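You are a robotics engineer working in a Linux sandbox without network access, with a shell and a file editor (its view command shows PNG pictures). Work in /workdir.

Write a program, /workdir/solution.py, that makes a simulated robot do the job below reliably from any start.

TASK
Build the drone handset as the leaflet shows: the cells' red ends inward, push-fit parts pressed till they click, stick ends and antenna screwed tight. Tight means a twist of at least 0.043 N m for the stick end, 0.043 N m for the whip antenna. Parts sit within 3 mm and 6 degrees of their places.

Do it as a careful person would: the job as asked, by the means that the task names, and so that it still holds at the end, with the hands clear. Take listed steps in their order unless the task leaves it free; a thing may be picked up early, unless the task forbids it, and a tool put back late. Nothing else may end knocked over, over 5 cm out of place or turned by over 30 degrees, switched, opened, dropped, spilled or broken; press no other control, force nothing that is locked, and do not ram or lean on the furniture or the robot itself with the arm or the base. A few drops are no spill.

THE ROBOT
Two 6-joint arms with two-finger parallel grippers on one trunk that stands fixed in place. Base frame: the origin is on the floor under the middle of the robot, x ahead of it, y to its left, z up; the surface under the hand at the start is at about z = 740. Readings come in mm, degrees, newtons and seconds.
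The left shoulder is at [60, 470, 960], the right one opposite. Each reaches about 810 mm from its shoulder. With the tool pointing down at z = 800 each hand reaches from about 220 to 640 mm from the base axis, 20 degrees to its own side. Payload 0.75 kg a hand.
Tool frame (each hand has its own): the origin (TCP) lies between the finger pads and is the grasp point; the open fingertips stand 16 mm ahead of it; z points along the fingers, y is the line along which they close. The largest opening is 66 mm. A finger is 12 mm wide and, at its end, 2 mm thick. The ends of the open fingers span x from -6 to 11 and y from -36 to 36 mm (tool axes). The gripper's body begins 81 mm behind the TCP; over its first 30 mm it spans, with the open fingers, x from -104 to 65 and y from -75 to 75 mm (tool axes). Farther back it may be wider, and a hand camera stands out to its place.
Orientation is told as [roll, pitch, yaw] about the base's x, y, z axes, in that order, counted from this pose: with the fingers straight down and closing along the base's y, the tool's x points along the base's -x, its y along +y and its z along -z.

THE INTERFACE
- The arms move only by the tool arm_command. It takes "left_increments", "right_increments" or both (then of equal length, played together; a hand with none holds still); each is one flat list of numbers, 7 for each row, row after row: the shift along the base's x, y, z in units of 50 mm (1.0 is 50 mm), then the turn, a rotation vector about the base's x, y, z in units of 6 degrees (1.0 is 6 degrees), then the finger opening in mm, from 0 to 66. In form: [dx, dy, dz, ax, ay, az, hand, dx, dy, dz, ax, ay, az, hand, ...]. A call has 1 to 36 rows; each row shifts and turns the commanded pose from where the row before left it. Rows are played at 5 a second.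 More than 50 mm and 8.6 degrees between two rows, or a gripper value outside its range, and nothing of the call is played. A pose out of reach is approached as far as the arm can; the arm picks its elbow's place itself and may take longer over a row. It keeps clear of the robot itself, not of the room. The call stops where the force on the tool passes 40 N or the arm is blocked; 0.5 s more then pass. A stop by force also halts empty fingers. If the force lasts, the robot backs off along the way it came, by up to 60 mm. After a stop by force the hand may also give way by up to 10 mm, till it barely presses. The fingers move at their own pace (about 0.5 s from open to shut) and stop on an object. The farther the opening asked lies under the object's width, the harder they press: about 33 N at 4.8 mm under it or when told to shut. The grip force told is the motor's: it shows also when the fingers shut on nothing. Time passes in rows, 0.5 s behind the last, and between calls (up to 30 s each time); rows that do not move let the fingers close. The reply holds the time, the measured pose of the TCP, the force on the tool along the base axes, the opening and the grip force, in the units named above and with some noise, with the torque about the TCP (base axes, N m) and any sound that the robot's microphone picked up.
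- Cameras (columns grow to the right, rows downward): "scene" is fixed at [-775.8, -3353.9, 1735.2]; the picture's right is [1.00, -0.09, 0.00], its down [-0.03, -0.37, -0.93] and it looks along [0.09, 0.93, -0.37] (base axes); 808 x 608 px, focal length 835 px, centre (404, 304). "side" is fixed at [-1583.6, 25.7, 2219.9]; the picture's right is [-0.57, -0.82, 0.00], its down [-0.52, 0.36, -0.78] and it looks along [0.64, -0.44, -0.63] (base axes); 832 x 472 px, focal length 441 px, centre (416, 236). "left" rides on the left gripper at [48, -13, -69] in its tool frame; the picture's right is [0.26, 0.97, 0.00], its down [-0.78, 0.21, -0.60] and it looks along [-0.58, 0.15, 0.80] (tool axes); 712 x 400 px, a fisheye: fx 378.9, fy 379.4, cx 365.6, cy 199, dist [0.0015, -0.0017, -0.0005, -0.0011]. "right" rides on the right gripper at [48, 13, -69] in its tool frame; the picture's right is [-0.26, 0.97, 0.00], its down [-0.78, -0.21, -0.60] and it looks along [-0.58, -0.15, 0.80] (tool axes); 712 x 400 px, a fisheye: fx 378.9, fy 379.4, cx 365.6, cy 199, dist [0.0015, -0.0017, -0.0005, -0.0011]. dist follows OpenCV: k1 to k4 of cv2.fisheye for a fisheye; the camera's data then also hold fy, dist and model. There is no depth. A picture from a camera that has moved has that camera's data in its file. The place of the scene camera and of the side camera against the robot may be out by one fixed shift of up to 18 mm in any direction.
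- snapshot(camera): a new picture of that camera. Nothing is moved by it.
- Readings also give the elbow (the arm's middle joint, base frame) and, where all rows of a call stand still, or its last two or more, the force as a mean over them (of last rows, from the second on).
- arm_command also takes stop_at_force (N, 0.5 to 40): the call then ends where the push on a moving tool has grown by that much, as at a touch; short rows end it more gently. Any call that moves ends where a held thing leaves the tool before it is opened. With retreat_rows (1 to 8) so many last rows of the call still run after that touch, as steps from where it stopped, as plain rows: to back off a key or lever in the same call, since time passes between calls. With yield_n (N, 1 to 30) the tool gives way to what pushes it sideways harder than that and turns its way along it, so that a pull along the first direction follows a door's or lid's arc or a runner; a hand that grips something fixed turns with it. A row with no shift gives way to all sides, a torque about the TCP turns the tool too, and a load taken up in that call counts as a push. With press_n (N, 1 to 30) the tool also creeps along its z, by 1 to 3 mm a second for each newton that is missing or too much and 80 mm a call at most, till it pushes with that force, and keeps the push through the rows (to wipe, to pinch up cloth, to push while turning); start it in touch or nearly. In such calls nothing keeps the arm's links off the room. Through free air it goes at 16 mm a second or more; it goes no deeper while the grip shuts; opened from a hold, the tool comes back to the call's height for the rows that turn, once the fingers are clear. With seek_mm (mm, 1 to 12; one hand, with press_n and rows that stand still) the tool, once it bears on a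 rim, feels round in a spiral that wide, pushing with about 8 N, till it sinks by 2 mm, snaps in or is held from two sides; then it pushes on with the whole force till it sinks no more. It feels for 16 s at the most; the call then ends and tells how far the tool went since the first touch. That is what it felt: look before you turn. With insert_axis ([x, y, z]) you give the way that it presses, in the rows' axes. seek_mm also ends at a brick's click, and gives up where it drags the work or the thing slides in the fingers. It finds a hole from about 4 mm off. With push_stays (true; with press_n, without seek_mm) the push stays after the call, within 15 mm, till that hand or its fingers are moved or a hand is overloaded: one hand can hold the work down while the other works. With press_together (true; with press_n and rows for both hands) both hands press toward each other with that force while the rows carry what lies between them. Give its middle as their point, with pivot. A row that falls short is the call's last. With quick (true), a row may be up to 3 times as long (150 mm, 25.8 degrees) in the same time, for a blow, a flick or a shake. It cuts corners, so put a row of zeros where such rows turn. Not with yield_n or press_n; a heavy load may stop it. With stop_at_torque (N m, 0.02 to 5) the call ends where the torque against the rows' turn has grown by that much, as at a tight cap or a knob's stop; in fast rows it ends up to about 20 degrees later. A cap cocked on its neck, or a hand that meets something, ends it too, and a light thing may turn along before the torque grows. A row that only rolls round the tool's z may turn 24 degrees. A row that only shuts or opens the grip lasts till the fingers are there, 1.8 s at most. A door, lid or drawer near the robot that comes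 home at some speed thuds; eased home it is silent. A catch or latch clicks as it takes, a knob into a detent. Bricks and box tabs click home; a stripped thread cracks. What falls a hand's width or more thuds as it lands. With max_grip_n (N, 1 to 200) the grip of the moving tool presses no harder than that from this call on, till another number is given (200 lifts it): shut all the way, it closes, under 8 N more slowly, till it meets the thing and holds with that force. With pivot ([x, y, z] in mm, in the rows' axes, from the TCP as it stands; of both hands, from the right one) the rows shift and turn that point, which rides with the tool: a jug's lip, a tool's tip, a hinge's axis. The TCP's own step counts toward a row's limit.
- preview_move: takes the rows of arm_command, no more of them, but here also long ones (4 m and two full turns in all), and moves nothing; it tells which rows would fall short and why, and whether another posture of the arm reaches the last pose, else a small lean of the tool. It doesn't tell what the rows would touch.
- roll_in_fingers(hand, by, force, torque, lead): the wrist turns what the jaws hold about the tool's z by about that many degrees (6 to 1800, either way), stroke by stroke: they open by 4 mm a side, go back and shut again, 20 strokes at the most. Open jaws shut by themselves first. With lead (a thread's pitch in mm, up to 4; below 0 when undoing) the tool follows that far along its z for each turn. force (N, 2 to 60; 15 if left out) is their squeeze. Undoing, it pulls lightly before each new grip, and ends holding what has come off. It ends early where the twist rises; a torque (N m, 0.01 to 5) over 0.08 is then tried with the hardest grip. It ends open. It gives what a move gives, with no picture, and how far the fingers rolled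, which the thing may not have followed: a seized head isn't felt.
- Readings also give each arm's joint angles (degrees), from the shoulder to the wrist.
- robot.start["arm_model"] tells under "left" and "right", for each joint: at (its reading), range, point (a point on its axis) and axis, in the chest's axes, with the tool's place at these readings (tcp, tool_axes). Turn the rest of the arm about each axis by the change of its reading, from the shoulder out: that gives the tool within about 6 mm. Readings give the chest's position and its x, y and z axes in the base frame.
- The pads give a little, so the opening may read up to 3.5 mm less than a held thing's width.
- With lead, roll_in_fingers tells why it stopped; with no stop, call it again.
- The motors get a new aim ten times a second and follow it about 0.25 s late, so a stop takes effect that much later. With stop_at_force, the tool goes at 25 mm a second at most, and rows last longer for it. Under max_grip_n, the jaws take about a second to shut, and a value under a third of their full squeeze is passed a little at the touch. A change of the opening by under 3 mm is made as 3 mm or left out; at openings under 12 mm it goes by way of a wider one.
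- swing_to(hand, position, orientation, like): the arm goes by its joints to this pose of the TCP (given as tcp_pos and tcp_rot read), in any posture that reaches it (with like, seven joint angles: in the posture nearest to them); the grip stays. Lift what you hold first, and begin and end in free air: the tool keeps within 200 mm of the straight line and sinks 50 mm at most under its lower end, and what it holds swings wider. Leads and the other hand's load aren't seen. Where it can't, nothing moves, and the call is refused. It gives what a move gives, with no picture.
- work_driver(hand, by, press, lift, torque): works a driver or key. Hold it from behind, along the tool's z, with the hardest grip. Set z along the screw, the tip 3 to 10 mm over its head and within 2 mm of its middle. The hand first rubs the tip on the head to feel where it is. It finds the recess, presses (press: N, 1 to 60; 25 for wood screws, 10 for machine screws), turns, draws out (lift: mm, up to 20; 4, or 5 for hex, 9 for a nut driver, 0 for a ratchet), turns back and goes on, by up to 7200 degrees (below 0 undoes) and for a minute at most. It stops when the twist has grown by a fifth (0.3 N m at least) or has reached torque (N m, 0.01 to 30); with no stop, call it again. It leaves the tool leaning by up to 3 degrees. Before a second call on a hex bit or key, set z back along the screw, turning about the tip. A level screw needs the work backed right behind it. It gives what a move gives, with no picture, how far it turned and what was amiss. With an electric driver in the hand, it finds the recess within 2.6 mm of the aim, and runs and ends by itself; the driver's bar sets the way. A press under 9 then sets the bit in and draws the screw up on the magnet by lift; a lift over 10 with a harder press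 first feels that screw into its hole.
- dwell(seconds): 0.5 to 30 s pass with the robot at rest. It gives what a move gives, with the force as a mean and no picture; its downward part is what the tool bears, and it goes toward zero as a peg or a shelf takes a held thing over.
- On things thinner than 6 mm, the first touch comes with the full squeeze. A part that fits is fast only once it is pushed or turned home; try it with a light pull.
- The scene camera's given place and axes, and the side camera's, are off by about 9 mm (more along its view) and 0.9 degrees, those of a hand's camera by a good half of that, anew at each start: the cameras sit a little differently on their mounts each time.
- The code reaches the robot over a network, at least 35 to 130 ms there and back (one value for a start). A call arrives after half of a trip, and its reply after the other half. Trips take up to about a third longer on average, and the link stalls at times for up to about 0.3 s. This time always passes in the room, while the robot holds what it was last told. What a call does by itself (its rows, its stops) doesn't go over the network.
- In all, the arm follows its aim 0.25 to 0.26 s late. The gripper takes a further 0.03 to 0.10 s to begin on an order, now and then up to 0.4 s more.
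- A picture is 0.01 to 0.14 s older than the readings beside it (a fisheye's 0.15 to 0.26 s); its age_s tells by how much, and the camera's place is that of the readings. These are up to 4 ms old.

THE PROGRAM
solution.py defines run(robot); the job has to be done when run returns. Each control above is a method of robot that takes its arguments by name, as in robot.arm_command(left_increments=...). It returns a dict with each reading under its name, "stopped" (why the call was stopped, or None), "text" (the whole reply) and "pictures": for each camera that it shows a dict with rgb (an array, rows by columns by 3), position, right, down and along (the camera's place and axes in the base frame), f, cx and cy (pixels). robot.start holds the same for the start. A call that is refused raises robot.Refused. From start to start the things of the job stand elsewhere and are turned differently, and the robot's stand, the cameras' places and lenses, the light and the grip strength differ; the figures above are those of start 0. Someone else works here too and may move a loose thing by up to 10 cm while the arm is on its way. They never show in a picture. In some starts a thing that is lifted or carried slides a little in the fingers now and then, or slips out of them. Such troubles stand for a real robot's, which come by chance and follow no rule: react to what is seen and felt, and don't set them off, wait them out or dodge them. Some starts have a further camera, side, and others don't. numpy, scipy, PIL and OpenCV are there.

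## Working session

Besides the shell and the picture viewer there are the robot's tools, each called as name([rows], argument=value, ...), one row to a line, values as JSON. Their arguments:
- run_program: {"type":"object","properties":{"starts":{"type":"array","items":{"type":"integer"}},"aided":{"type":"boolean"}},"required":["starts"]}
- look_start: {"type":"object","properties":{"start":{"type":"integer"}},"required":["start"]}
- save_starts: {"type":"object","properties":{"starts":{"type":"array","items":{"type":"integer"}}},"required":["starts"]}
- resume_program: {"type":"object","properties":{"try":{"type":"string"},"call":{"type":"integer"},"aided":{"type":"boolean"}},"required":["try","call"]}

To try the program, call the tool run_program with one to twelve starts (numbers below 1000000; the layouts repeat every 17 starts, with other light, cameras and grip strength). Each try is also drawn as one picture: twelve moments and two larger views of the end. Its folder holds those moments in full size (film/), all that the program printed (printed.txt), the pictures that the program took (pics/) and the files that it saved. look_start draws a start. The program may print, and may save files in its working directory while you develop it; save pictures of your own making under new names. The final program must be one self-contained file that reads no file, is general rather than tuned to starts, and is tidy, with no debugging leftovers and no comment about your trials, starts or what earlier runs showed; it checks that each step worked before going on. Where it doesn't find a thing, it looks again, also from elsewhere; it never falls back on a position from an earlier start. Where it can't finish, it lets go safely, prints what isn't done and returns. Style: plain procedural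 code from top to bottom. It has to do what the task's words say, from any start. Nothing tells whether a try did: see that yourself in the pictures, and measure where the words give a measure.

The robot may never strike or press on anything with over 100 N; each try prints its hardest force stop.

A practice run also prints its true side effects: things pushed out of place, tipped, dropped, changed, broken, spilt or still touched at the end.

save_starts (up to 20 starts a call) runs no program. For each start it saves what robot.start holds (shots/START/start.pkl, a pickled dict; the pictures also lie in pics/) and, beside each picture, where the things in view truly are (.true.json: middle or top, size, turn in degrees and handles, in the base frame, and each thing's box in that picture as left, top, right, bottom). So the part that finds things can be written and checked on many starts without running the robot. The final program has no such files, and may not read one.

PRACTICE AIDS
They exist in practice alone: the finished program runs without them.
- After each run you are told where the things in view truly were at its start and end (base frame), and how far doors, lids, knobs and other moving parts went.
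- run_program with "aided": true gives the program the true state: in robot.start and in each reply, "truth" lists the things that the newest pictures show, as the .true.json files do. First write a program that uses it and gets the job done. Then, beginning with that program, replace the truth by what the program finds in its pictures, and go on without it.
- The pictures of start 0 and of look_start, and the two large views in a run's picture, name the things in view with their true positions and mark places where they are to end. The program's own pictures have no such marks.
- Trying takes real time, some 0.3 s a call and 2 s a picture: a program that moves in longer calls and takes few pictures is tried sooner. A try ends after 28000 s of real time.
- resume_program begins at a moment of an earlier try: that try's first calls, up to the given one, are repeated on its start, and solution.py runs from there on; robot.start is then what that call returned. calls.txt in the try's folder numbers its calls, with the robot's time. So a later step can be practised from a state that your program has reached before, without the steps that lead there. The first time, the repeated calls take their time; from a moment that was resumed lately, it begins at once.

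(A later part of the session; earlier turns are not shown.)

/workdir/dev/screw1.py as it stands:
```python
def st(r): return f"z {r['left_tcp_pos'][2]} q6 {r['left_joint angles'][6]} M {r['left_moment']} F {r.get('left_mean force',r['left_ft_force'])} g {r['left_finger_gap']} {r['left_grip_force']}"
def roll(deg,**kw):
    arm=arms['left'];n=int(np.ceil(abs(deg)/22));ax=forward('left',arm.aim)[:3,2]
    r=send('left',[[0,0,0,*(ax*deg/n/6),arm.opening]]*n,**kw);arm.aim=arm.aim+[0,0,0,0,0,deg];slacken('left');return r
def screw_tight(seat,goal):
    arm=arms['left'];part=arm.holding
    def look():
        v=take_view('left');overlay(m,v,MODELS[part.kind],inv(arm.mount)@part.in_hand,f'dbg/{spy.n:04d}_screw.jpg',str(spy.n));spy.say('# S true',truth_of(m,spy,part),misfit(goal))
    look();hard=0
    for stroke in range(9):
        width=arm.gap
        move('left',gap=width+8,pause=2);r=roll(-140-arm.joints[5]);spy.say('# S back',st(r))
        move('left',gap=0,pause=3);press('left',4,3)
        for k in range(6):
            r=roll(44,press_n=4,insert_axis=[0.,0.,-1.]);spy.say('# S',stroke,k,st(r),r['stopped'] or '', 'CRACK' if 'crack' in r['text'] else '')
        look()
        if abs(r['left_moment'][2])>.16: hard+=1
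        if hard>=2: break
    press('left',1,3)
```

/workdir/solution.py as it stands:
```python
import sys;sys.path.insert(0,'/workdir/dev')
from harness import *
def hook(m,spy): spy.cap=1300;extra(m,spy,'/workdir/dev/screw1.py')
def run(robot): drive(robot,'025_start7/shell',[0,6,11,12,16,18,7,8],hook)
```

```bash
cd /workdir && C=190 ./ts 030 150 440 | grep -vE "handset|gripped|# close|# hand "
```

```text
[151] # done main board 0.58 [0.5 -0.5 -0.3 0.3 0.1 0.2] TRUE 437 153 746 -90 0
[151] # SEAT 6 speaker real 44
[162] # work speaker 0.41 [0 -0.1 0 0.5 -0.3 0.1] TRUE 381 153 792 -59 0
[164] # work speaker 0.54 [0 -0.1 0 0.1 -0.1 -0.1] TRUE 383 151 755 -59 1
[173] # slid 6.24
[176] # pressed 6 0 [0.1 -0.6 0 2.1 2.8 -2.3]
[177] # pressed 13 0 [0.3 -0.8 0 2.7 3.3 -2.5]
[178] # pressed 19 0 [0.3 -1 -0.1 3.7 4.1 -4.2]
[179] # pressed 23 0 [0.5 -1.3 0 4.8 4.6 -7.5]
[180] # pressed 23 0 [0.6 -1.4 0 5.1 5 -8.4]
[181] # home 0 [-0.1 -0.6 -0.2 2.3 2.4 -7.8]
[185] # done speaker 0.68 [3 -0.8 0 0.1 0.2 2 ] TRUE 380 155 745 -58 11
[185] # SEAT 11 gimbal real 105
[196] # work gimbal 0.59 [0 0.1 0.2 0.1 0 0 ] TRUE 432 99 794 89 1
[198] # work gimbal 0.54 [0 0 0 0 0 -0.] TRUE 434 99 761 89 1
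[206] # work gimbal 0.51 [0 -0.1 -0.3 0.1 0 0 ] TRUE 432 98 752 89 1
[213] # pressed 6 0 [0.2 -1 0.2 -0.2 0.4 -1 ]
[214] # pressed 6 0 [0.2 -1 0.2 -0.2 0.4 -0.9]
[215] # home 0 [0.2 -1 0.2 -0.3 0.4 -0.8]
[219] # done gimbal 0.62 [-0.4 0.6 0.7 -0.3 -0.5 -0.4] TRUE 432 99 746 90 0
[219] # SEAT 12 gimbal real 163
[230] # work gimbal 0.76 [0.1 0 0 0 0.1 0 ] TRUE 432 207 800 -91 2
[232] # work gimbal 0.75 [0.1 0 -0.1 0 0 -0.1] TRUE 429 210 757 -90 2
[238] # pressed 6 0 [-1.2 0.9 0.1 0.4 -1.5 -1.2]
[239] # pressed 6 0 [-1.2 0.9 0.1 0.4 -1.6 -1.2]
[240] # home 0 [-1.2 0.9 0.1 0.5 -1.5 -1.1]
[244] # done gimbal 0.72 [-0.1 0.3 0.2 -0.1 -0.6 -1.1] TRUE 434 209 746 -91 0
[244] # SEAT 16 stick end real 202
[249] # TROUBLE the stick end is not where it was
[270] # placed [0 0.6 -0.5 0.8 2.3 1.9]
[287] # placed [0.1 -0.3 0 1.2 1.4 -0.5]
[302] # work stick end 0.46 [0 0 0 0.3 0 0 ] TRUE 433 98 809 -110 1
[304] # work stick end 0.49 [0 0 0 0 0 -0.] TRUE 432 98 797 -110 1
[311] # work stick end 0.51 [0 0 0 0 -0.1 0 ] TRUE 433 98 794 -110 1
[315] # pressed 6 0 [0.1 0.2 -0.3 -0.4 0.9 3.9]
[316] # pressed 6 0 [0 0.1 -0.3 -0.5 0.7 3.9]
[317] # home 0 [0 0.2 -0.3 -0.9 0.4 4 ]
[318] # S true 433 99 788 -110 0 [-0.01 0.22 -0.34 0.47 0.94 3.88]
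[320] # S back z 802.8 q6 139.0 M [0.1,0.02,-0.11] F [6.2,-6.9,-1.5] g 19.5 0.1
[323] # S 0 0 z 801.9 q6 96.6 M [0.13,0.24,0.13] F [4.3,-5.2,8.2] g 11.1 29.5 
[324] # S 0 1 z 801.8 q6 53.5 M [0.15,0.12,0.09] F [3.7,-5.4,7.0] g 11.1 29.8 
[325] # S 0 2 z 801.4 q6 9.8 M [0.12,0.29,0.12] F [3.7,-4.7,8.7] g 11.1 30.0 
[326] # S 0 3 z 801.4 q6 -34.0 M [0.17,0.3,0.06] F [4.0,-6.2,7.5] g 11.1 30.3 
[327] # S 0 4 z 801.1 q6 -78.1 M [0.01,0.27,0.16] F [-0.6,-2.1,8.2] g 11.1 30.4 
[328] # S 0 5 z 801.0 q6 -121.7 M [-0.02,0.13,0.13] F [0.4,-1.2,9.0] g 11.1 29.8 
[329] # S true 434 98 788 -9 1 [0.58 0.97 -120.68 1.36 1.39 -4.35]
[331] # S back z 793.5 q6 139.3 M [0.03,-0.05,-0.09] F [-2.1,4.0,-0.8] g 19.2 0.0
[334] # S 1 0 z 793.7 q6 96.7 M [-0.1,0.28,0.11] F [1.2,-1.0,6.3] g 9.6 29.8 
[335] # S 1 1 z 794.4 q6 53.6 M [0.02,0.42,0.18] F [4.6,-4.3,6.8] g 9.6 30.0 
[336] # S 1 2 z 795.3 q6 10.7 M [0.21,0.43,0.22] F [5.8,-7.1,8.3] g 9.6 30.3 
[337] # S 1 3 z 794.8 q6 -32.0 M [0.22,0.6,0.37] F [2.8,-6.8,8.4] g 9.6 29.9 
[338] # S 1 4 z 794.2 q6 -75.1 M [-0.01,0.65,0.35] F [1.2,-6.9,9.2] g 9.6 30.2 
[339] # S 1 5 z 794.8 q6 -118.6 M [-0.07,0.69,0.39] F [1.2,-5.9,9.8] g 9.6 29.8 
[340] # S true 434 92 789 85 6 [6.04 5.89 -121.92 8.97 0.26 -11.02]
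[342] # S back z 792.4 q6 139.1 M [-0.04,-0.17,-0.17] F [-3.9,3.4,3.3] g 17.4 0.1
[345] # S 2 0 z 787.7 q6 98.4 M [0.03,0.19,0.19] F [-1.0,-0.3,7.0] g 0.0 20.3 
[346] # S 2 1 z 787.2 q6 56.1 M [0.19,0.23,0.2] F [1.0,-3.5,10.5] g 0.0 20.6 
[347] # S 2 2 z 787.1 q6 13.3 M [0.12,0.23,0.22] F [2.1,-6.1,8.1] g 0.0 21.0 
[348] # S 2 3 z 786.4 q6 -29.5 M [0.26,0.27,0.24] F [1.4,-5.7,8.6] g 0.0 21.2 
[349] # S 2 4 z 783.5 q6 -73.2 M [0.07,0.14,0.16] F [-0.5,-2.7,3.1] g 0.0 21.0 
[350] # S 2 5 z 779.4 q6 -117.4 M [0.05,0.04,0.09] F [-1.2,-0.3,2.8] g 0.0 20.4 
[351] # S true 474 85 789 72 8 [10.32 12.75 -126.37 6.48 6.29 -25.77]
[353] # S back z 774.2 q6 139.0 M [0.56,-0.24,-0.56] F [4.2,-2.2,0.7] g 8.1 0.0
[356] # S 3 0 z 769.3 q6 98.8 M [-0.09,-0.02,0.14] F [-3.1,4.0,2.8] g 0.0 22.1 
[357] # S 3 1 z 768.1 q6 56.9 M [0.03,0.06,0.2] F [-2.5,0.5,5.4] g 0.0 21.9 
[358] # S 3 2 z 768.2 q6 14.8 M [0.16,-0.02,0.16] F [-2.0,-0.2,7.3] g 0.0 22.4 
[359] # S 3 3 z 767.3 q6 -25.8 M [0.03,0.33,0.64] F [0.3,-3.5,9.5] g 0.0 22.5 
[360] # S 3 4 z 768.4 q6 -66.7 M [0.29,0.02,0.65] F [2.5,-3.8,7.3] g 0.0 22.6 
[361] # S 3 5 z 765.8 q6 -108.0 M [-0.08,0.03,0.13] F [1.9,-2.1,3.1] g 0.0 22.6 
[362] # S true 489 94 790 107 10 [12.75 23.79 -129.31 1.9 20.87 -36.64]
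[364] # S back z 767.3 q6 146.5 M [0.04,-0.11,-0.47] F [-0.6,10.4,8.3] g 7.5 0.0
[367] # S 4 0 z 765.1 q6 105.1 M [-0.03,0.03,0.4] F [-6.6,7.8,6.3] g 0.0 21.8 
[368] # S 4 1 z 766.6 q6 60.6 M [-0.1,0.03,0.16] F [-4.0,5.8,5.9] g 0.0 21.6 
[369] # S 4 2 z 764.7 q6 18.5 M [-0.06,0.04,0.17] F [-3.4,1.5,4.7] g 0.0 21.8 
[370] # S 4 3 z 764.7 q6 -23.8 M [0.08,0.02,0.2] F [-2.4,-2.1,7.7] g 0.0 21.4 
[371] # S 4 4 z 764.8 q6 -66.6 M [0.06,0.03,0.24] F [-2.0,-0.2,7.0] g 0.0 21.3 
[372] # S 4 5 z 764.3 q6 -108.1 M [-0.08,0.0,0.09] F [-2.4,-0.2,6.8] g 0.0 21.9 
[373] # S true 486 93 790 101 12 [10.9 36.36 -142.16 6 21.04 -35.24]
[375] # S back z 764.6 q6 146.6 M [0.05,0.05,-0.17] F [-2.8,7.6,9.2] g 7.5 0.0
[378] # S 5 0 z 765.5 q6 104.5 M [-0.13,-0.06,-0.01] F [-1.5,5.9,5.4] g 0.0 23.5 
[379] # S 5 1 z 763.0 q6 63.1 M [-0.09,0.11,-0.03] F [-0.3,1.0,4.8] g 0.0 23.1 
[380] # S 5 2 z 762.0 q6 23.1 M [-0.12,0.03,0.13] F [-1.3,-0.7,5.3] g 0.0 23.4 
[381] # S 5 3 z 760.9 q6 -16.8 M [0.03,-0.01,0.18] F [-1.3,-1.5,5.8] g 0.0 24.1 
[382] # S 5 4 z 759.8 q6 -57.0 M [-0.16,0.06,0.09] F [-2.0,-0.4,6.4] g 0.0 23.7 
[383] # S 5 5 z 761.6 q6 -97.1 M [-0.06,0.08,0.34] F [1.2,-3.4,6.3] g 0.0 23.8 
[384] # S true 485 101 790 104 13 [8.84 57.1 -151.12 14.42 27.53 -30.84]
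[388] # done stick end 0.13 [0.3 -0.7 0 -0.2 -0.1 -1 ] TRUE 465 85 790 116 15
[388] # SEAT 18 antenna real 484
[399] # placed [0 -0.1 -0.2 -0.3 0.3 3.6]
[424] # placed [-0.2 -0.3 0 -1.2 -1.4 0.7]
```

```bash
cd /workdir && W=150 ./tr 030 160 185 | grep -v handset; C=700x560 ./mont 030 3 0.7 162 164 185
```

```text
[160] # hand speaker 0.43 [ 0.6 0.8 -0.1 -0.3 0.4 0.5] TRUE 272 -37 767 31 0
[160] CHECKPOINT held1
[161] l 17 [377.6,141.6,816.1] [0.5,-4.7,-89.6] F [0.06,-0.11,2.66] g 24.3 29.5 t 256.1 
[162] # work speaker 0.41 [-0. -0.1 -0. 0.5 -0.3 0.1] TRUE 381 153 792 -59 0
[163] l 7 [379.9,141.0,778.7] [1.2,-5.0,-89.4] F [1.15,-1.28,3.06] g 24.3 29.8 t 259.6 
[164] # work speaker 0.54 [-0. -0.1 -0. 0.1 -0.1 -0.1] TRUE 383 151 755 -59 1
[164] # hover [-0.1 -0.4 0.2 2.4 2.1 0.3]
[164] # enter [-0.1 -0.4 0.2 2.4 2.1 9.3] 5.3 0.0 0
[165] l 2 [378.4,143.9,776.7] [0.9,-4.7,-89.6] F [2.2,-4.5,0.5] g 24.3 30.5 t 263.0 
[165] # enter [-0.4 -0.2 -0. -2.4 0.3 7.2] 3.2 -2.8 0
[166] l 2 [379.2,143.1,775.8] [1.2,-4.9,-89.6] F [2.7,-1.4,2.4] g 24.3 28.9 t 264.0 
[166] # enter [-0.1 -0.4 -0. -1.4 1.2 6.2] 2.2 -0.9 0
[167] l 2 [377.9,141.8,774.8] [1.3,-5.0,-89.7] F [2.3,-0.6,4.0] g 24.3 29.9 t 265.0 
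[167] # enter [ 0. -0.5 -0.1 -0.1 -0.1 5.2] 1.2 0.7 0
[168] l 2 [377.5,142.0,773.5] [1.4,-5.1,-89.7] F [1.6,0.0,9.0] g 24.3 29.8 t 265.9 
[168] # enter [ 0.1 -0.6 -0.1 -0.2 -0.5 3.9] -0.1 5.7 0
[169] l 2 [379.1,140.5,777.7] [0.7,-4.5,-89.6] F [-6.3,6.9,1.7] g 24.3 30.0 t 266.9 
[169] # enter [-0.5 0.1 0. 0.8 1. 8.3] 4.3 -1.6 1
[170] l 2 [376.8,142.5,774.8] [0.6,-4.4,-89.6] F [5.8,-4.8,-1.8] g 24.3 30.3 t 267.9 
[170] # enter [-0.6 0.2 -0. -1.2 -1.3 5.4] 1.4 -5.1 1
[171] l 2 [377.3,141.9,774.2] [1.0,-4.7,-89.6] F [3.7,-2.5,0.9] g 24.3 29.7 t 268.8 
[171] # enter [-0.3 -0.2 -0. -0.4 -0.7 4.7] 0.7 -2.4 1
[172] l 2 [377.3,142.3,773.6] [1.0,-4.7,-89.6] F [4.2,-5.9,5.1] g 24.3 30.1 t 269.8 
[172] # enter [-0.3 -0.2 -0. -0.8 -0.8 4.1] 0.1 1.8 1
[173] l 2 [378.8,140.6,779.6] [0.5,-4.3,-89.7] F [-5.7,5.0,-0.1] g 24.3 30.0 t 270.7 
[173] # enter [-0.7 0.3 -0.1 0.6 0.8 10.2] 6.2 -3.4 2
[173] # slid 6.24
[174] l 2 [376.5,143.5,777.7] [0.3,-4.1,-89.6] F [6.7,-8.0,-5.0] g 24.3 30.1 t 271.7 
[174] # enter [-0.9 0.5 -0. 0.7 -0.7 2.2] -1.8 -8.3 2
[175] l 2 [375.8,144.9,775.8] [0.4,-4.1,-89.6] F [5.7,-7.7,-3.8] g 24.3 29.2 t 272.7 
[175] # enter [-0.8 0.5 -0. -0.7 -1.4 0.3] -3.7 -7.1 2
[176] l 6 {'press_n': 6,'insert_axis': [0.0,0.0,-1.0]} [379.9,143.0,773.5] [1.4,-5.1,-89.6] F [1.31,-2.62,4.05] g 24.3 30.2 t 274.4 
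[176] # pressed 6 0 [ 0.1 -0.6 -0. 2.1 2.8 -2.3]
[177] l 6 {'press_n': 13,'insert_axis': [0.0,0.0,-1.0]} [380.3,142.5,773.3] [1.6,-5.3,-89.6] F [-3.67,2.44,14.81] g 24.3 29.9 t 276.2 
[177] # pressed 13 0 [ 0.3 -0.8 -0. 2.7 3.3 -2.5]
[178] l 6 {'press_n': 19,'insert_axis': [0.0,0.0,-1.0]} [381.2,141.7,771.7] [1.7,-5.5,-89.7] F [-4.23,3.14,18.66] g 24.3 29.7 t 277.9 
[178] # pressed 19 0 [ 0.3 -1. -0.1 3.7 4.1 -4.2]
[179] l 6 {'press_n': 23,'insert_axis': [0.0,0.0,-1.0]} [381.7,140.8,768.4] [1.9,-5.7,-89.6] F [-5.63,4.27,22.31] g 24.3 29.8 t 279.7 
[179] # pressed 23 0 [ 0.5 -1.3 -0. 4.8 4.6 -7.5]
[180] l 6 {'press_n': 23,'insert_axis': [0.0,0.0,-1.0]} [382.1,140.6,767.6] [2.0,-5.8,-89.6] F [-7.54,6.47,24.19] g 24.3 30.2 t 281.4 
[180] # pressed 23 0 [ 0.6 -1.4 -0. 5.1 5. -8.4]
[181] l 4 {'press_n': 1,'insert_axis': [0.0,0.0,-1.0]} [379.6,142.9,768.0] [1.3,-5.1,-89.7] F [-0.67,-0.29,7.99] g 24.3 30.0 t 282.8 
[181] # home 0 [-0.1 -0.6 -0.2 2.3 2.4 -7.8]
[182] l 2 [379.1,143.0,767.9] [1.1,-5.1,-89.5] F [2.06,-3.3,1.44] g 27.3 0.1 t 283.7 
[183] l 3 [373.6,147.5,790.5] [-0.2,-4.0,-89.9] F [0.2,-2.3,-4.9] g 27.3 0.1 t 284.9 
[184] l 2 [373.7,147.4,790.8] [-0.2,-4.1,-89.9] F [1.87,-2.32,-4.83] g 66.0 0.0 t 286.0 
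[185] # done speaker 0.68 [ 3. -0.8 -0. 0.1 0.2 2. ] TRUE 380 155 745 -58 11
[185] CHECKPOINT done6
[185] # SEAT 11 gimbal real 105
```

View /tmp/m.jpg

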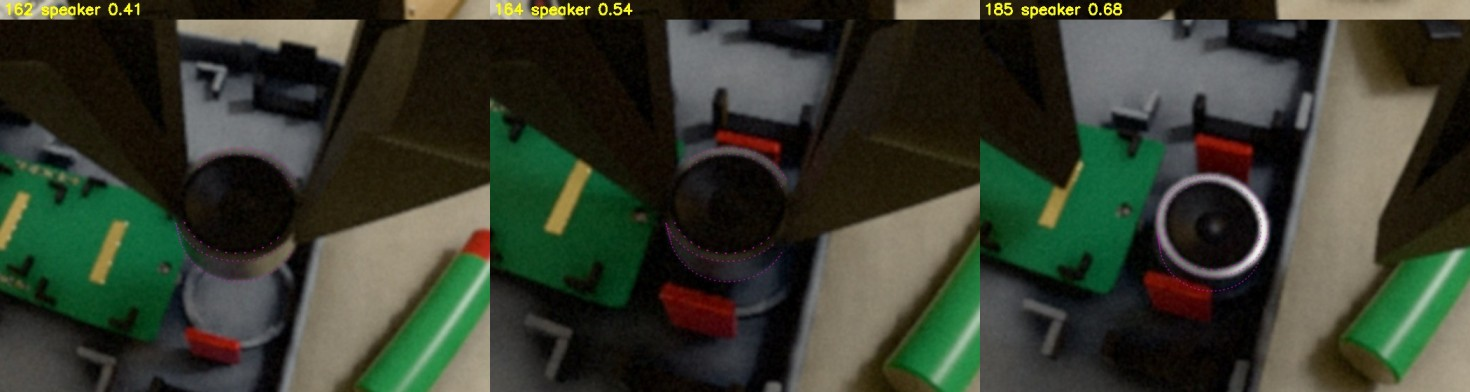

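```bash
cd /workdir && wc -l dev/resp.py dev/stiff.py dev/mech.py; cat dev/resp.py | cut -c1-220 | head -40; for r in 013 014 015 016 017 018 019 020 021 022 024 028; do echo "== $r"; wc -l runs/$r*/solution.py runs/$r*/trace.txt 2>/dev/null | head -2; done
```

```text
  14 dev/resp.py
  23 dev/stiff.py
  57 dev/mech.py
  94 total
import sys;sys.path.insert(0,'/workdir/dev')
from harness import *
m=load();globals().update({k:v for k,v in vars(m).items() if not k.startswith('__')})
L=pickle.load(open(glob.glob('runs/021*/log.pkl')[0],'rb'));h='left'
def jac(q):
    p=forward(h,q);return np.array([np.r_[(forward(h,q+.01*d)[:3,3]-p[:3,3]),untwist(forward(h,q+.01*d)@inv(p))[:3]]/.01 for d in np.eye(6)]).T
J=np.array([jac(l[0]) for l in L]);F0,S,F1=(np.array([l[k] for l in L]) for k in (1,2,4));DQ=np.array([l[3]-l[0] for l in L])
A=np.array([np.linalg.solve(j,np.r_[s,0,0,0]) for j,s in zip(J,S)])
# which linear map takes force to lead?  d(lead)=A-DQ
for name,Jv in (('tcp',J[:,:3,:3]),('wrist',np.array([jac(l[0])[:3,:3]-np.cross(jac(l[0])[3:,:3].T,199.8*forward(h,l[0])[:3,2]).T*np.pi/180 for l in L]))):
    T=-np.einsum('nij,ni->nj',Jv,F1-F0)*180/np.pi/1000
    for j in range(3):
        c=np.linalg.lstsq((A-DQ)[:,:3],T[:,j],rcond=None)[0];print(name,j,c,'res',(T[:,j]-(A-DQ)[:,:3]@c).std().round(2),'of',T[:,j].std().round(2))
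pickle.dump((J,F0,S,F1,DQ,A),open('/tmp/resp.pkl','wb'))
== 013
  28 runs/013_start7/solution.py
  49 runs/013_start7/trace.txt
== 014
  16 runs/014_start7/solution.py
  68 runs/014_start7/trace.txt
== 015
  12 runs/015_start7/solution.py
  54 runs/015_start7/trace.txt
== 016
  15 runs/016_start7/solution.py
  38 runs/016_start7/trace.txt
== 017
   19 runs/017_start7/solution.py
   76 runs/017_start7/trace.txt
== 018
  12 runs/018_start7/solution.py
  30 runs/018_start7/trace.txt
== 019
   15 runs/019_start7/solution.py
   94 runs/019_start7/trace.txt
== 020
   12 runs/020_start7/solution.py
  170 runs/020_start7/trace.txt
== 021
   13 runs/021_start7/solution.py
  214 runs/021_start7/trace.txt
== 022
   22 runs/022_start7/solution.py
  167 runs/022_start7/trace.txt
== 024
  21 runs/024_start7/solution.py
  19 runs/024_start7/trace.txt
== 028
  16 runs/028_start7/solution.py
  16 total
```

```bash
cd /workdir && ls && wc -l src/*.py dev/*.py && cat solution.py && cat go && cat src/10_geometry.py src/20_models.py
```

```text
dev
go
mont
pics
runs
shots
solution.py
src
start0
tr
ts
up.py
v
   171 src/10_geometry.py
   171 src/20_models.py
    80 src/25_parts.py
   209 src/30_vision.py
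   148 src/40_motion.py
   103 src/50_calibration.py
    64 src/60_survey.py
   172 src/65_detect.py
    84 src/70_map.py
   214 src/75_plan.py
   135 src/80_handle.py
   166 src/82_fit.py
    66 src/85_shell.py
   100 src/90_main.py
   127 dev/base.py
    20 dev/cal0.py
     8 dev/cp.py
    12 dev/crops.py
    11 dev/det.py
    22 dev/fing0.py
    39 dev/fing1.py
    70 dev/fitmodel.py
   117 dev/harness.py
    28 dev/inhand.py
    33 dev/joint.py
    26 dev/kin2.py
    38 dev/kin3.py
    57 dev/mech.py
    94 dev/parts0.py
    22 dev/plans.py
    14 dev/resp.py
    19 dev/screw1.py
    57 dev/sfm.py
    23 dev/stiff.py
     8 dev/surv.py
     6 dev/truth.py
    33 dev/tune.py
   158 dev/vis.py
  2925 total
import sys;sys.path.insert(0,'/workdir/dev')
from harness import *
def hook(m,spy): spy.cap=1300;extra(m,spy,'/workdir/dev/screw1.py')
def run(robot): drive(robot,'025_start7/shell',[0,6,11,12,16,18,7,8],hook)
#!/bin/bash
# usage: go [resume] [upto]
r=None; [ -n "$1" ] && [ "$1" != "-" ] && r="'$1'"
cat > /workdir/solution.py <<F
import sys;sys.path.insert(0,'/workdir/dev')
from harness import *
def run(robot): drive(robot,$r,${2:-19})
F
[ "$r" != None ] && grep -h "CHECKPOINT ${1#*/}\$" /workdir/runs/${1%/*}/trace.txt | tail -1
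cd /workdir && python3 -c "
import sys;sys.path.insert(0,'dev')
from harness import *
load()" && python3 -m pyflakes --version >/dev/null 2>&1
true
"""Builds the drone handset.

Both arms are calibrated against the back shell, and the table is surveyed with the hand cameras. Every thing is
located by fitting the edges of a solid model to the pictures. The left arm fits all parts from straight above; parts
that it cannot take that way are first carried over or stood up. Lengths are in mm, angles in degrees, and poses are
4 x 4 matrices in the base frame unless their name says otherwise.
"""
import itertools
from types import SimpleNamespace as Record

import cv2
import numpy as np
from numpy.linalg import inv, norm
from scipy.optimize import lsq_linear
from scipy.spatial.transform import Rotation

HANDS = ("left", "right")
SIDE = {"left": 1, "right": -1}
X, Y, Z = np.eye(3)

arms = {}
world = Record()


class Trouble(Exception):
    """A step did not work out."""


# ---------------------------------------------------------------- frames

def turn(vector):
    """Rotation matrix of a rotation vector."""
    return Rotation.from_rotvec(vector, degrees=True).as_matrix()


def frame(place=(0, 0, 0), rotation=(0, 0, 0)):
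    """Pose from a place and a rotation vector or matrix."""
    pose = np.eye(4)
    pose[:3, :3] = turn(rotation) if np.ndim(rotation) == 1 else rotation
    pose[:3, 3] = place
    return pose


def twist(six):
    """Pose from a rotation vector followed by a shift."""
    return frame(six[3:], six[:3])


def untwist(pose):
    return np.r_[Rotation.from_matrix(pose[:3, :3]).as_rotvec(degrees=True), pose[:3, 3]]


def apply(pose, points):
    return np.asarray(points) @ pose[:3, :3].T + pose[:3, 3]


def shifted(pose, shift):
    return frame(pose[:3, 3] + shift, pose[:3, :3])


def unit(vector):
    return vector / (norm(vector, axis=-1, keepdims=True) + 1e-12)


def heading(vector):
    return np.degrees(np.arctan2(vector[1], vector[0]))


def angle(a, b):
    return np.degrees(np.arccos(np.clip(unit(a) @ unit(b), -1, 1)))


def spread(rotation, shift, pose=np.eye(4)):
    """Information matrix of a pose that is known to within these deviations along the axes that it is told in."""
    scaled = np.kron(np.eye(2), pose[:3, :3]).T / np.r_[np.broadcast_to(rotation, 3), np.broadcast_to(shift, 3)]
    return scaled @ scaled.T


# ---------------------------------------------------------------- kinematics

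UPPER_ARM, FOREARM, WRIST = np.array([60.0, 0, 300]), 300.0, 199.8
JOINT_LOW = np.array([-100, -100, 26, -115, 12, -165])
JOINT_HIGH = np.array([100, 68, 160, 115, 120, 165])
FRICTION = np.array([0.22, 0.7, 0.42, 0.12, 0.1, 0.3])
STICTION = np.array([0.3, 0.85, 0.55, 0.14, 0.1, 0.35])
TOOL_DOWN = np.diag([-1.0, 1, -1])
PLATFORM_FRONT, PLATFORM_TOP = 178, 835
HULL = np.array([(x, side * y, z) for side in (-1, 1) for xs, y, zs in (
    ((-104, 65), 25, (-80, -125)), ((-35, 35), 75, (-63, -100)), ((-35, 35), 35, (-200,))) for x in xs for z in zs], float)


def shoulder(hand):
    return np.array([60, 470 * SIDE[hand], 960.0])


def forward(hand, joints):
    """Tool pose at one set or a stack of angles of waist, shoulder, elbow, forearm roll, wrist pitch and wrist roll."""
    vectors = joints[..., None] * np.array([Z, Y, Y, Z, Y, Z])
    r = np.moveaxis(turn(vectors.reshape(-1, 3)).reshape(joints.shape + (3, 3)), -3, 0)
    upper = r[0] @ r[1]
    fore = upper @ r[2]
    pose = np.tile(np.eye(4), joints.shape[:-1] + (1, 1))
    pose[..., :3, :3] = fore @ r[3] @ r[4] @ r[5]
    pose[..., :3, 3] = shoulder(hand) + upper @ UPPER_ARM + FOREARM * fore[..., 2] + WRIST * pose[..., :3, 2]
    return pose


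def inverse(hand, pose):
    """Joint angles for one tool pose or a stack of them; a pose too far away gives a straight elbow."""
    wrist = pose[..., :3, 3] - WRIST * pose[..., :3, 2] - shoulder(hand)
    upper, crook = norm(UPPER_ARM), np.arctan2(UPPER_ARM[0], UPPER_ARM[2])
    waist = np.arctan2(wrist[..., 1], wrist[..., 0])
    bend = np.arccos(np.clip(((wrist ** 2).sum(-1) - upper ** 2 - FOREARM ** 2) / (2 * upper * FOREARM), -1, 1))
    lean = (np.arctan2(norm(wrist[..., :2], axis=-1), wrist[..., 2])
            - np.arctan2(FOREARM * np.sin(bend), upper + FOREARM * np.cos(bend)))
    (c, s), (up, out) = (np.cos(waist), np.sin(waist)), (np.cos(lean + bend), np.sin(lean + bend))
    to_forearm = np.moveaxis(np.array([[c * up, s * up, -out], [-s, c, 0 * c], [c * out, s * out, up]]), (0, 1), (-2, -1))
    rest = to_forearm @ pose[..., :3, :3]
    return np.degrees(np.stack([waist, lean - crook, bend + crook, np.arctan2(rest[..., 1, 2], rest[..., 0, 2]),
                                np.arccos(np.clip(rest[..., 2, 2], -1, 1)),
                                np.arctan2(rest[..., 2, 1], -rest[..., 2, 0])], -1))


def true_pose(hand, joints):
    """Where the tool truly is when the motors read these angles."""
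    return frame(arms[hand].shift) @ forward(hand, joints + arms[hand].offsets)


def joints_for(hand, pose):
    """What the motors read when the tool truly is at this pose."""
    return inverse(hand, frame(-arms[hand].shift) @ pose) - arms[hand].offsets


def tool_pose(hand):
    return true_pose(hand, arms[hand].joints)


def placed(poses, points):
    """These points at one pose or at each of a stack of poses."""
    return points @ np.swapaxes(poses[..., :3, :3], -1, -2) + poses[..., None, :3, 3]


def leeway(hand, pose):
    """At a tool pose: how far the joints stay from their limits, and the gripper from the robot's platform."""
    joints = joints_for(hand, pose)
    hull = np.concatenate([placed(pose, HULL), placed(forward(hand, joints), HULL)], -2)
    return (np.minimum(joints - JOINT_LOW, JOINT_HIGH - joints).min(-1),
            np.maximum(hull[..., 0] - PLATFORM_FRONT, hull[..., 2] - PLATFORM_TOP).min(-1))


def reachable(hand, pose, margin=0):
    degrees, millimetres = leeway(hand, pose)
    return degrees > margin and millimetres > 6 * margin


def sag(joints):
    """How far gravity draws each joint beyond its command."""
    upper, fore = np.sin(np.radians([joints[1] + 11.3, joints[1] + joints[2]]))
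    return np.array([0, 1.2 * upper + 0.45 * fore, 0.6 * fore, 0, 0, 0])


def note(reading):
    """Takes over the joint angles, finger gaps and forces of a reply, and passes the reply on."""
    for hand in HANDS:
        rotation = Rotation.from_euler("xyz", reading[hand + "_tcp_rot"], degrees=True).as_matrix() @ TOOL_DOWN
        arms[hand].joints = inverse(hand, frame(reading[hand + "_tcp_pos"], rotation))
        arms[hand].gap, arms[hand].force = reading[hand + "_finger_gap"], np.array(reading[hand + "_ft_force"])
    world.clicks += "snap" in reading["text"] or "click" in reading["text"]
    return reading


# ---------------------------------------------------------------- solid models

TABLE = (0.62, 0.57, 0.46)
BLACK, CHARCOAL, GREY, WHITE = (0.12, 0.11, 0.1), (0.3, 0.32, 0.35), (0.38, 0.39, 0.42), (0.85, 0.84, 0.8)
STEEL, GOLD, YELLOW, RED = (0.55, 0.54, 0.51), (0.72, 0.58, 0.22), (0.8, 0.58, 0.05), (0.65, 0.08, 0.06)
GREEN, BLUE, SKY, HOLE = (0.08, 0.45, 0.22), (0.08, 0.28, 0.58), (0.2, 0.5, 0.65), (0.25, 0.22, 0.15)
FLOOR = 6.5


def loft(low, top, colour, round_=False, edges=True):
    """Convex solid between two polygons, as its face planes and its edges with the faces that meet there."""
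    low, top = np.array(low, float), np.array(top, float)
    count = len(low)
    k, following = np.arange(count), np.roll(np.arange(count), -1)
    middle = (low.mean(0) + top.mean(0)) / 2
    caps = [np.cross(ring - middle, ring[following] - middle).sum(0) for ring in (low, top)]
    normals = unit(np.vstack([np.cross(low[following] - top, top[following] - low)] + caps))
    anchors = np.vstack([low, low[0], top[0]])
    normals *= np.sign(((anchors - middle) * normals).sum(1))[:, None]
    return Record(normals=normals, levels=(normals * anchors).sum(1), middle=middle, colour=colour, edges=edges,
                  radius=norm(np.vstack([low, top]) - middle, axis=1).max(),
                  starts=np.vstack([low, top, low]), ends=np.vstack([low[following], top[following], top]),
                  faces=np.c_[np.r_[k, k, k], np.r_[0 * k + count, 0 * k + count + 1, (k - 1) % count]],
                  smooth=np.r_[np.zeros(2 * count, bool), np.full(count, round_)])


def prism(polygon, z0, z1, colour, **kind):
    return loft([(*p, z0) for p in polygon], [(*p, z1) for p in polygon], colour, **kind)


def box(x, y, width, depth, z0, z1, colour, **kind):
    corners = np.array([[-1, -1], [1, -1], [1, 1], [-1, 1]]) * [width / 2, depth / 2] + [x, y]
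    return prism(corners, z0, z1, colour, **kind)


def circle(degrees):
    return np.c_[np.cos(np.radians(degrees)), np.sin(np.radians(degrees))]


def rod(x, y, radius, z0, z1, colour, top_radius=None, edges=True):
    count = 12 if radius < 4 else 24 if radius < 10 else 40
    ring = circle(np.arange(count) * 360 / count) * (1.5 - np.cos(np.pi / count) / 2)
    return loft([(*p, z0) for p in ring * radius + [x, y]], [(*p, z1) for p in ring * (top_radius or radius) + [x, y]],
                colour, True, edges)


def curved_wall(x, y, inner, outer, z0, z1, colour, degrees):
    ring = circle(degrees)
    return [prism(np.array([a * inner, a * outer, b * outer, b * inner]) + [x, y], z0, z1, colour, round_=True)
            for a, b in zip(ring, ring[1:])]


def quadrants(x, y):
    return [(x, y), (-x, y), (-x, -y), (x, -y)]


def plate(width, depth, radius, z0, z1, colour):
    corners = [corner + radius * circle(90 * k + np.arange(0, 91, 30))
               for k, corner in enumerate(quadrants(width / 2 - radius, depth / 2 - radius))]
    return prism(np.vstack(corners), z0, z1, colour, round_=True)


def brackets(x, y, half_width, half_depth, wall, leg, z0, z1, colour):
    solids = []
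    for a, b in quadrants(1, 1):
        solids += [box(x + a * (half_width + wall / 2), y + b * (half_depth + wall - leg / 2), wall, leg, z0, z1, colour),
                   box(x + a * (half_width + wall - leg / 2), y + b * (half_depth + wall / 2), leg, wall, z0, z1, colour)]
    return solids


def moved(solids, pose):
    result = []
    for solid in solids:
        copy = Record(**vars(solid))
        copy.starts, copy.ends, copy.middle = (apply(pose, p) for p in (solid.starts, solid.ends, solid.middle))
        copy.normals = solid.normals @ pose[:3, :3].T
        copy.levels = solid.levels + copy.normals @ pose[:3, 3]
        result.append(copy)
    return result


def make_model(solids, step, slack=0.4):
    """Solids together with evenly spaced points on their edges, which may be out by `slack`."""
    drawn = [solid for solid in solids if solid.edges]
    starts, ends, smooth = (np.concatenate([getattr(s, key) for s in drawn]) for key in ("starts", "ends", "smooth"))
    normals = np.concatenate([solid.normals[solid.faces] for solid in drawn])
    lengths = norm(ends - starts, axis=1)
    counts = np.maximum(1, np.round(lengths / step)).astype(int)
    edge = np.repeat(np.arange(len(counts)), counts)
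    share = (np.arange(len(edge)) - np.repeat(np.cumsum(counts) - counts, counts) + 0.5) / counts[edge]
    return Record(solids=solids, points=starts[edge] + (ends - starts)[edge] * share[:, None], smooth=smooth[edge],
                  tangents=unit(ends - starts)[edge], normals=normals[edge], lengths=(lengths / counts)[edge], slack=slack)


def finger_solids(gap):
    """The two wedge-shaped fingers, in the tool frame."""
    solids = []
    for side in (-1, 1):
        for z0, z1, edges in ((15, -38, True), (-38, -72, False)):
            back = np.array([15 - z0, 15 - z1, 15 - z1, 15 - z0])
            x = np.array([-1.1, -1.1, 9.1, 9.1]) + back * [-0.355, -0.355, 0.195, 0.195]
            inner = gap / 2 + 0.1 * back
            solids.append(loft(np.c_[x, side * inner, 15 - back],
                               np.c_[x, side * (inner + 1.25 + 0.36 * back), 15 - back], BLACK, edges=edges))
        hub = rod(22, 54, 9.5, side * (gap / 2 + 6), side * (gap / 2 + 24), BLACK, edges=False)
        solids += moved([hub, box(12, 70, 34, 24, side * (gap / 2 + 6), side * (gap / 2 + 30), BLACK, edges=False)],
                        frame(rotation=-90 * X))
    return solids


def back_shell_solids():
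    """The back shell: origin on the table under its middle, x along its long side, y toward the antenna."""
    solids = [box(0, 0, 180, 136, 0, FLOOR, (0.33, 0.34, 0.37), edges=False)]
    for k, corner in enumerate(quadrants(84.5, 62.7)):
        solids += curved_wall(*corner, 4.9, 7, 4.5, 18.1, GREY, 90 * k + np.arange(0, 91, 30))
    for s in (-1, 1):
        solids += [box(0, s * 68.65, 169, 2.1, 4.5, 18.1, GREY), box(s * 90.45, 0, 2.1, 125.4, 4.5, 18.1, GREY),
                   rod(s * 24, 54, 5.4, FLOOR, 30.5, GREEN), rod(s * 24, 54, 2.85, 30.5, 45.1, STEEL),
                   box(s * 18.6, -48, 2.2, 13.7, FLOOR, 25.4, RED), box(s * 87.4, -48, 2, 13.7, FLOOR, 25.4, BLACK),
                   rod(s * 17, 39, 1.25, FLOOR, 14.1, STEEL)]
        solids += brackets(s * 55, 3, 23.6, 23.6, 2.2, 11, FLOOR, 13.4, GREY)
        solids += [box(s * x, -48, 5.7, 19.1, FLOOR, 11.6, BLACK) for x in (34, 72)]
        for t in (-1, 1):
            solids += [box(s * 36, t * 65.3, 11.8, 2.3, FLOOR, 23.3, GREY),
                       box(s * 87.3, t * 30, 2.3, 5.8, FLOOR, 23.3, GREY)]
            solids += [box(s * x, -48 + t * 10.85, 5.7, 2.6, FLOOR, 20.7, BLACK) for x in (34, 72)]
            for x in (49, 74):
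                solids += [box(s * x + t * 8.5, 52, 1.8, 18.8, FLOOR, 15.2, BLACK),
                           box(s * x, 52 + t * 8.5, 18.8, 1.8, FLOOR, 15.2, BLACK)]
    solids += [rod(0, 57, 4.2, FLOOR, 38.8, GOLD), rod(0, 57, 3, 38.8, 45.6, GOLD), rod(0, -28, 1.25, FLOOR, 14.1, STEEL)]
    return solids + curved_wall(0, -50, 13.8, 16.2, FLOOR, 10.5, GREY, np.arange(0, 361, 22.5))


def front_shell_solids():
    holes = [(0, 57, 4.85)] + [(s * x, y, radius) for s in (-1, 1)
                               for x, y, radius in ((55, 3, 21), (74, 52, 4.25), (49, 52, 4.25), (24, 54, 3.65))]
    return ([plate(184, 140, 8.3, 0, 20, WHITE), box(0, 24, 14.4, 24, 20, 31.6, BLACK),
             box(0, -10, 40.1, 28.2, 20, 20.05, HOLE)] + [rod(*hole, 20, 20.05, HOLE) for hole in holes])


def board_solids():
    return ([plate(43.9, 75.9, 2.2, 6.9, 8.1, GREEN), box(0, 1, 41, 56, 0, 6.9, BLACK),
             rod(0, -34, 1.75, 8.1, 8.15, BLACK)] + [box(0, y, 20.2, 4.4, 8.1, 8.3, GOLD) for y in (-16, 18.8)]
            + brackets(0, 18.8, 14.6, 12.6, 1.5, 6.4, 8.1, 11.4, BLACK)
            + brackets(0, -16, 19.55, 13.55, 1.5, 6.4, 8.1, 11.4, BLACK))


SOLIDS = {
    "back shell": back_shell_solids(),
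    "front shell": front_shell_solids(),
    "main board": board_solids(),
    "display": [box(0, 0, 38, 26.1, 0, 21.2, WHITE), box(0, 0, 35.5, 23.6, 21.2, 21.3, BLACK),
                box(0, 0, 32.2, 19.3, 21.2, 21.4, SKY)],
    "radio module": [box(0, 0, 28, 24, 0, 10, STEEL)] + [rod(*p, 1, 10, 13.6, GOLD) for p in quadrants(8.1, 8.1)],
    "fan": [box(0, 0, 22.6, 22.6, 0, 8, (0.16, 0.16, 0.16)), rod(0, 0, 4.1, 8, 8.1, CHARCOAL)],
    "cell": moved([rod(0, 0, 8.6, -32.2, 20.4, (0.15, 0.6, 0.28)), rod(0, 0, 8.6, 20.4, 32.1, RED)],
                  frame((0, 0, 9), 90 * Y)),
    "speaker": [rod(0, 0, 13, 0, 10.9, STEEL), rod(0, 0, 11.4, 10.9, 11, BLACK)],
    "switch": [box(0, 0, 13.7, 13.7, 0, 22.6, YELLOW), box(0, 0, 14, 14, 22.6, 25.3, STEEL),
               rod(0, 0, 3.1, 25.3, 32.3, STEEL), rod(0, 0, 1.2, 32.3, 47.5, STEEL, 1.8)],
    "gimbal": [box(0, 0, 45.8, 45.8, 0, 24, BLACK), rod(0, 0, 20.5, 24, 29.7, BLACK, edges=False),
               rod(0, 0, 20.6, 29.5, 29.8, STEEL), rod(0, 0, 18.6, 29.8, 29.9, BLACK),
               rod(0, 0, 16, 29.9, 35, BLACK, 6, edges=False), rod(0, 0, 3.6, 35, 37, STEEL),
               rod(0, 0, 2.2, 37, 46.5, STEEL)],
    "knob": [rod(0, 0, 8.45, 0, 14.3, BLUE)],
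    "stick end": [rod(0, 0, 6.25, 0, 19.9, RED)],
    "antenna": [rod(0, 0, 6.4, 0, 11, GOLD), rod(0, 0, 5.5, 11, 68, BLACK, 5.2), rod(0, 0, 5.2, 68, 72, BLACK, 2.5)],
}
MODELS = {kind: make_model(solids, 2.5 if "shell" in kind else 1.2) for kind, solids in SOLIDS.items()}
```

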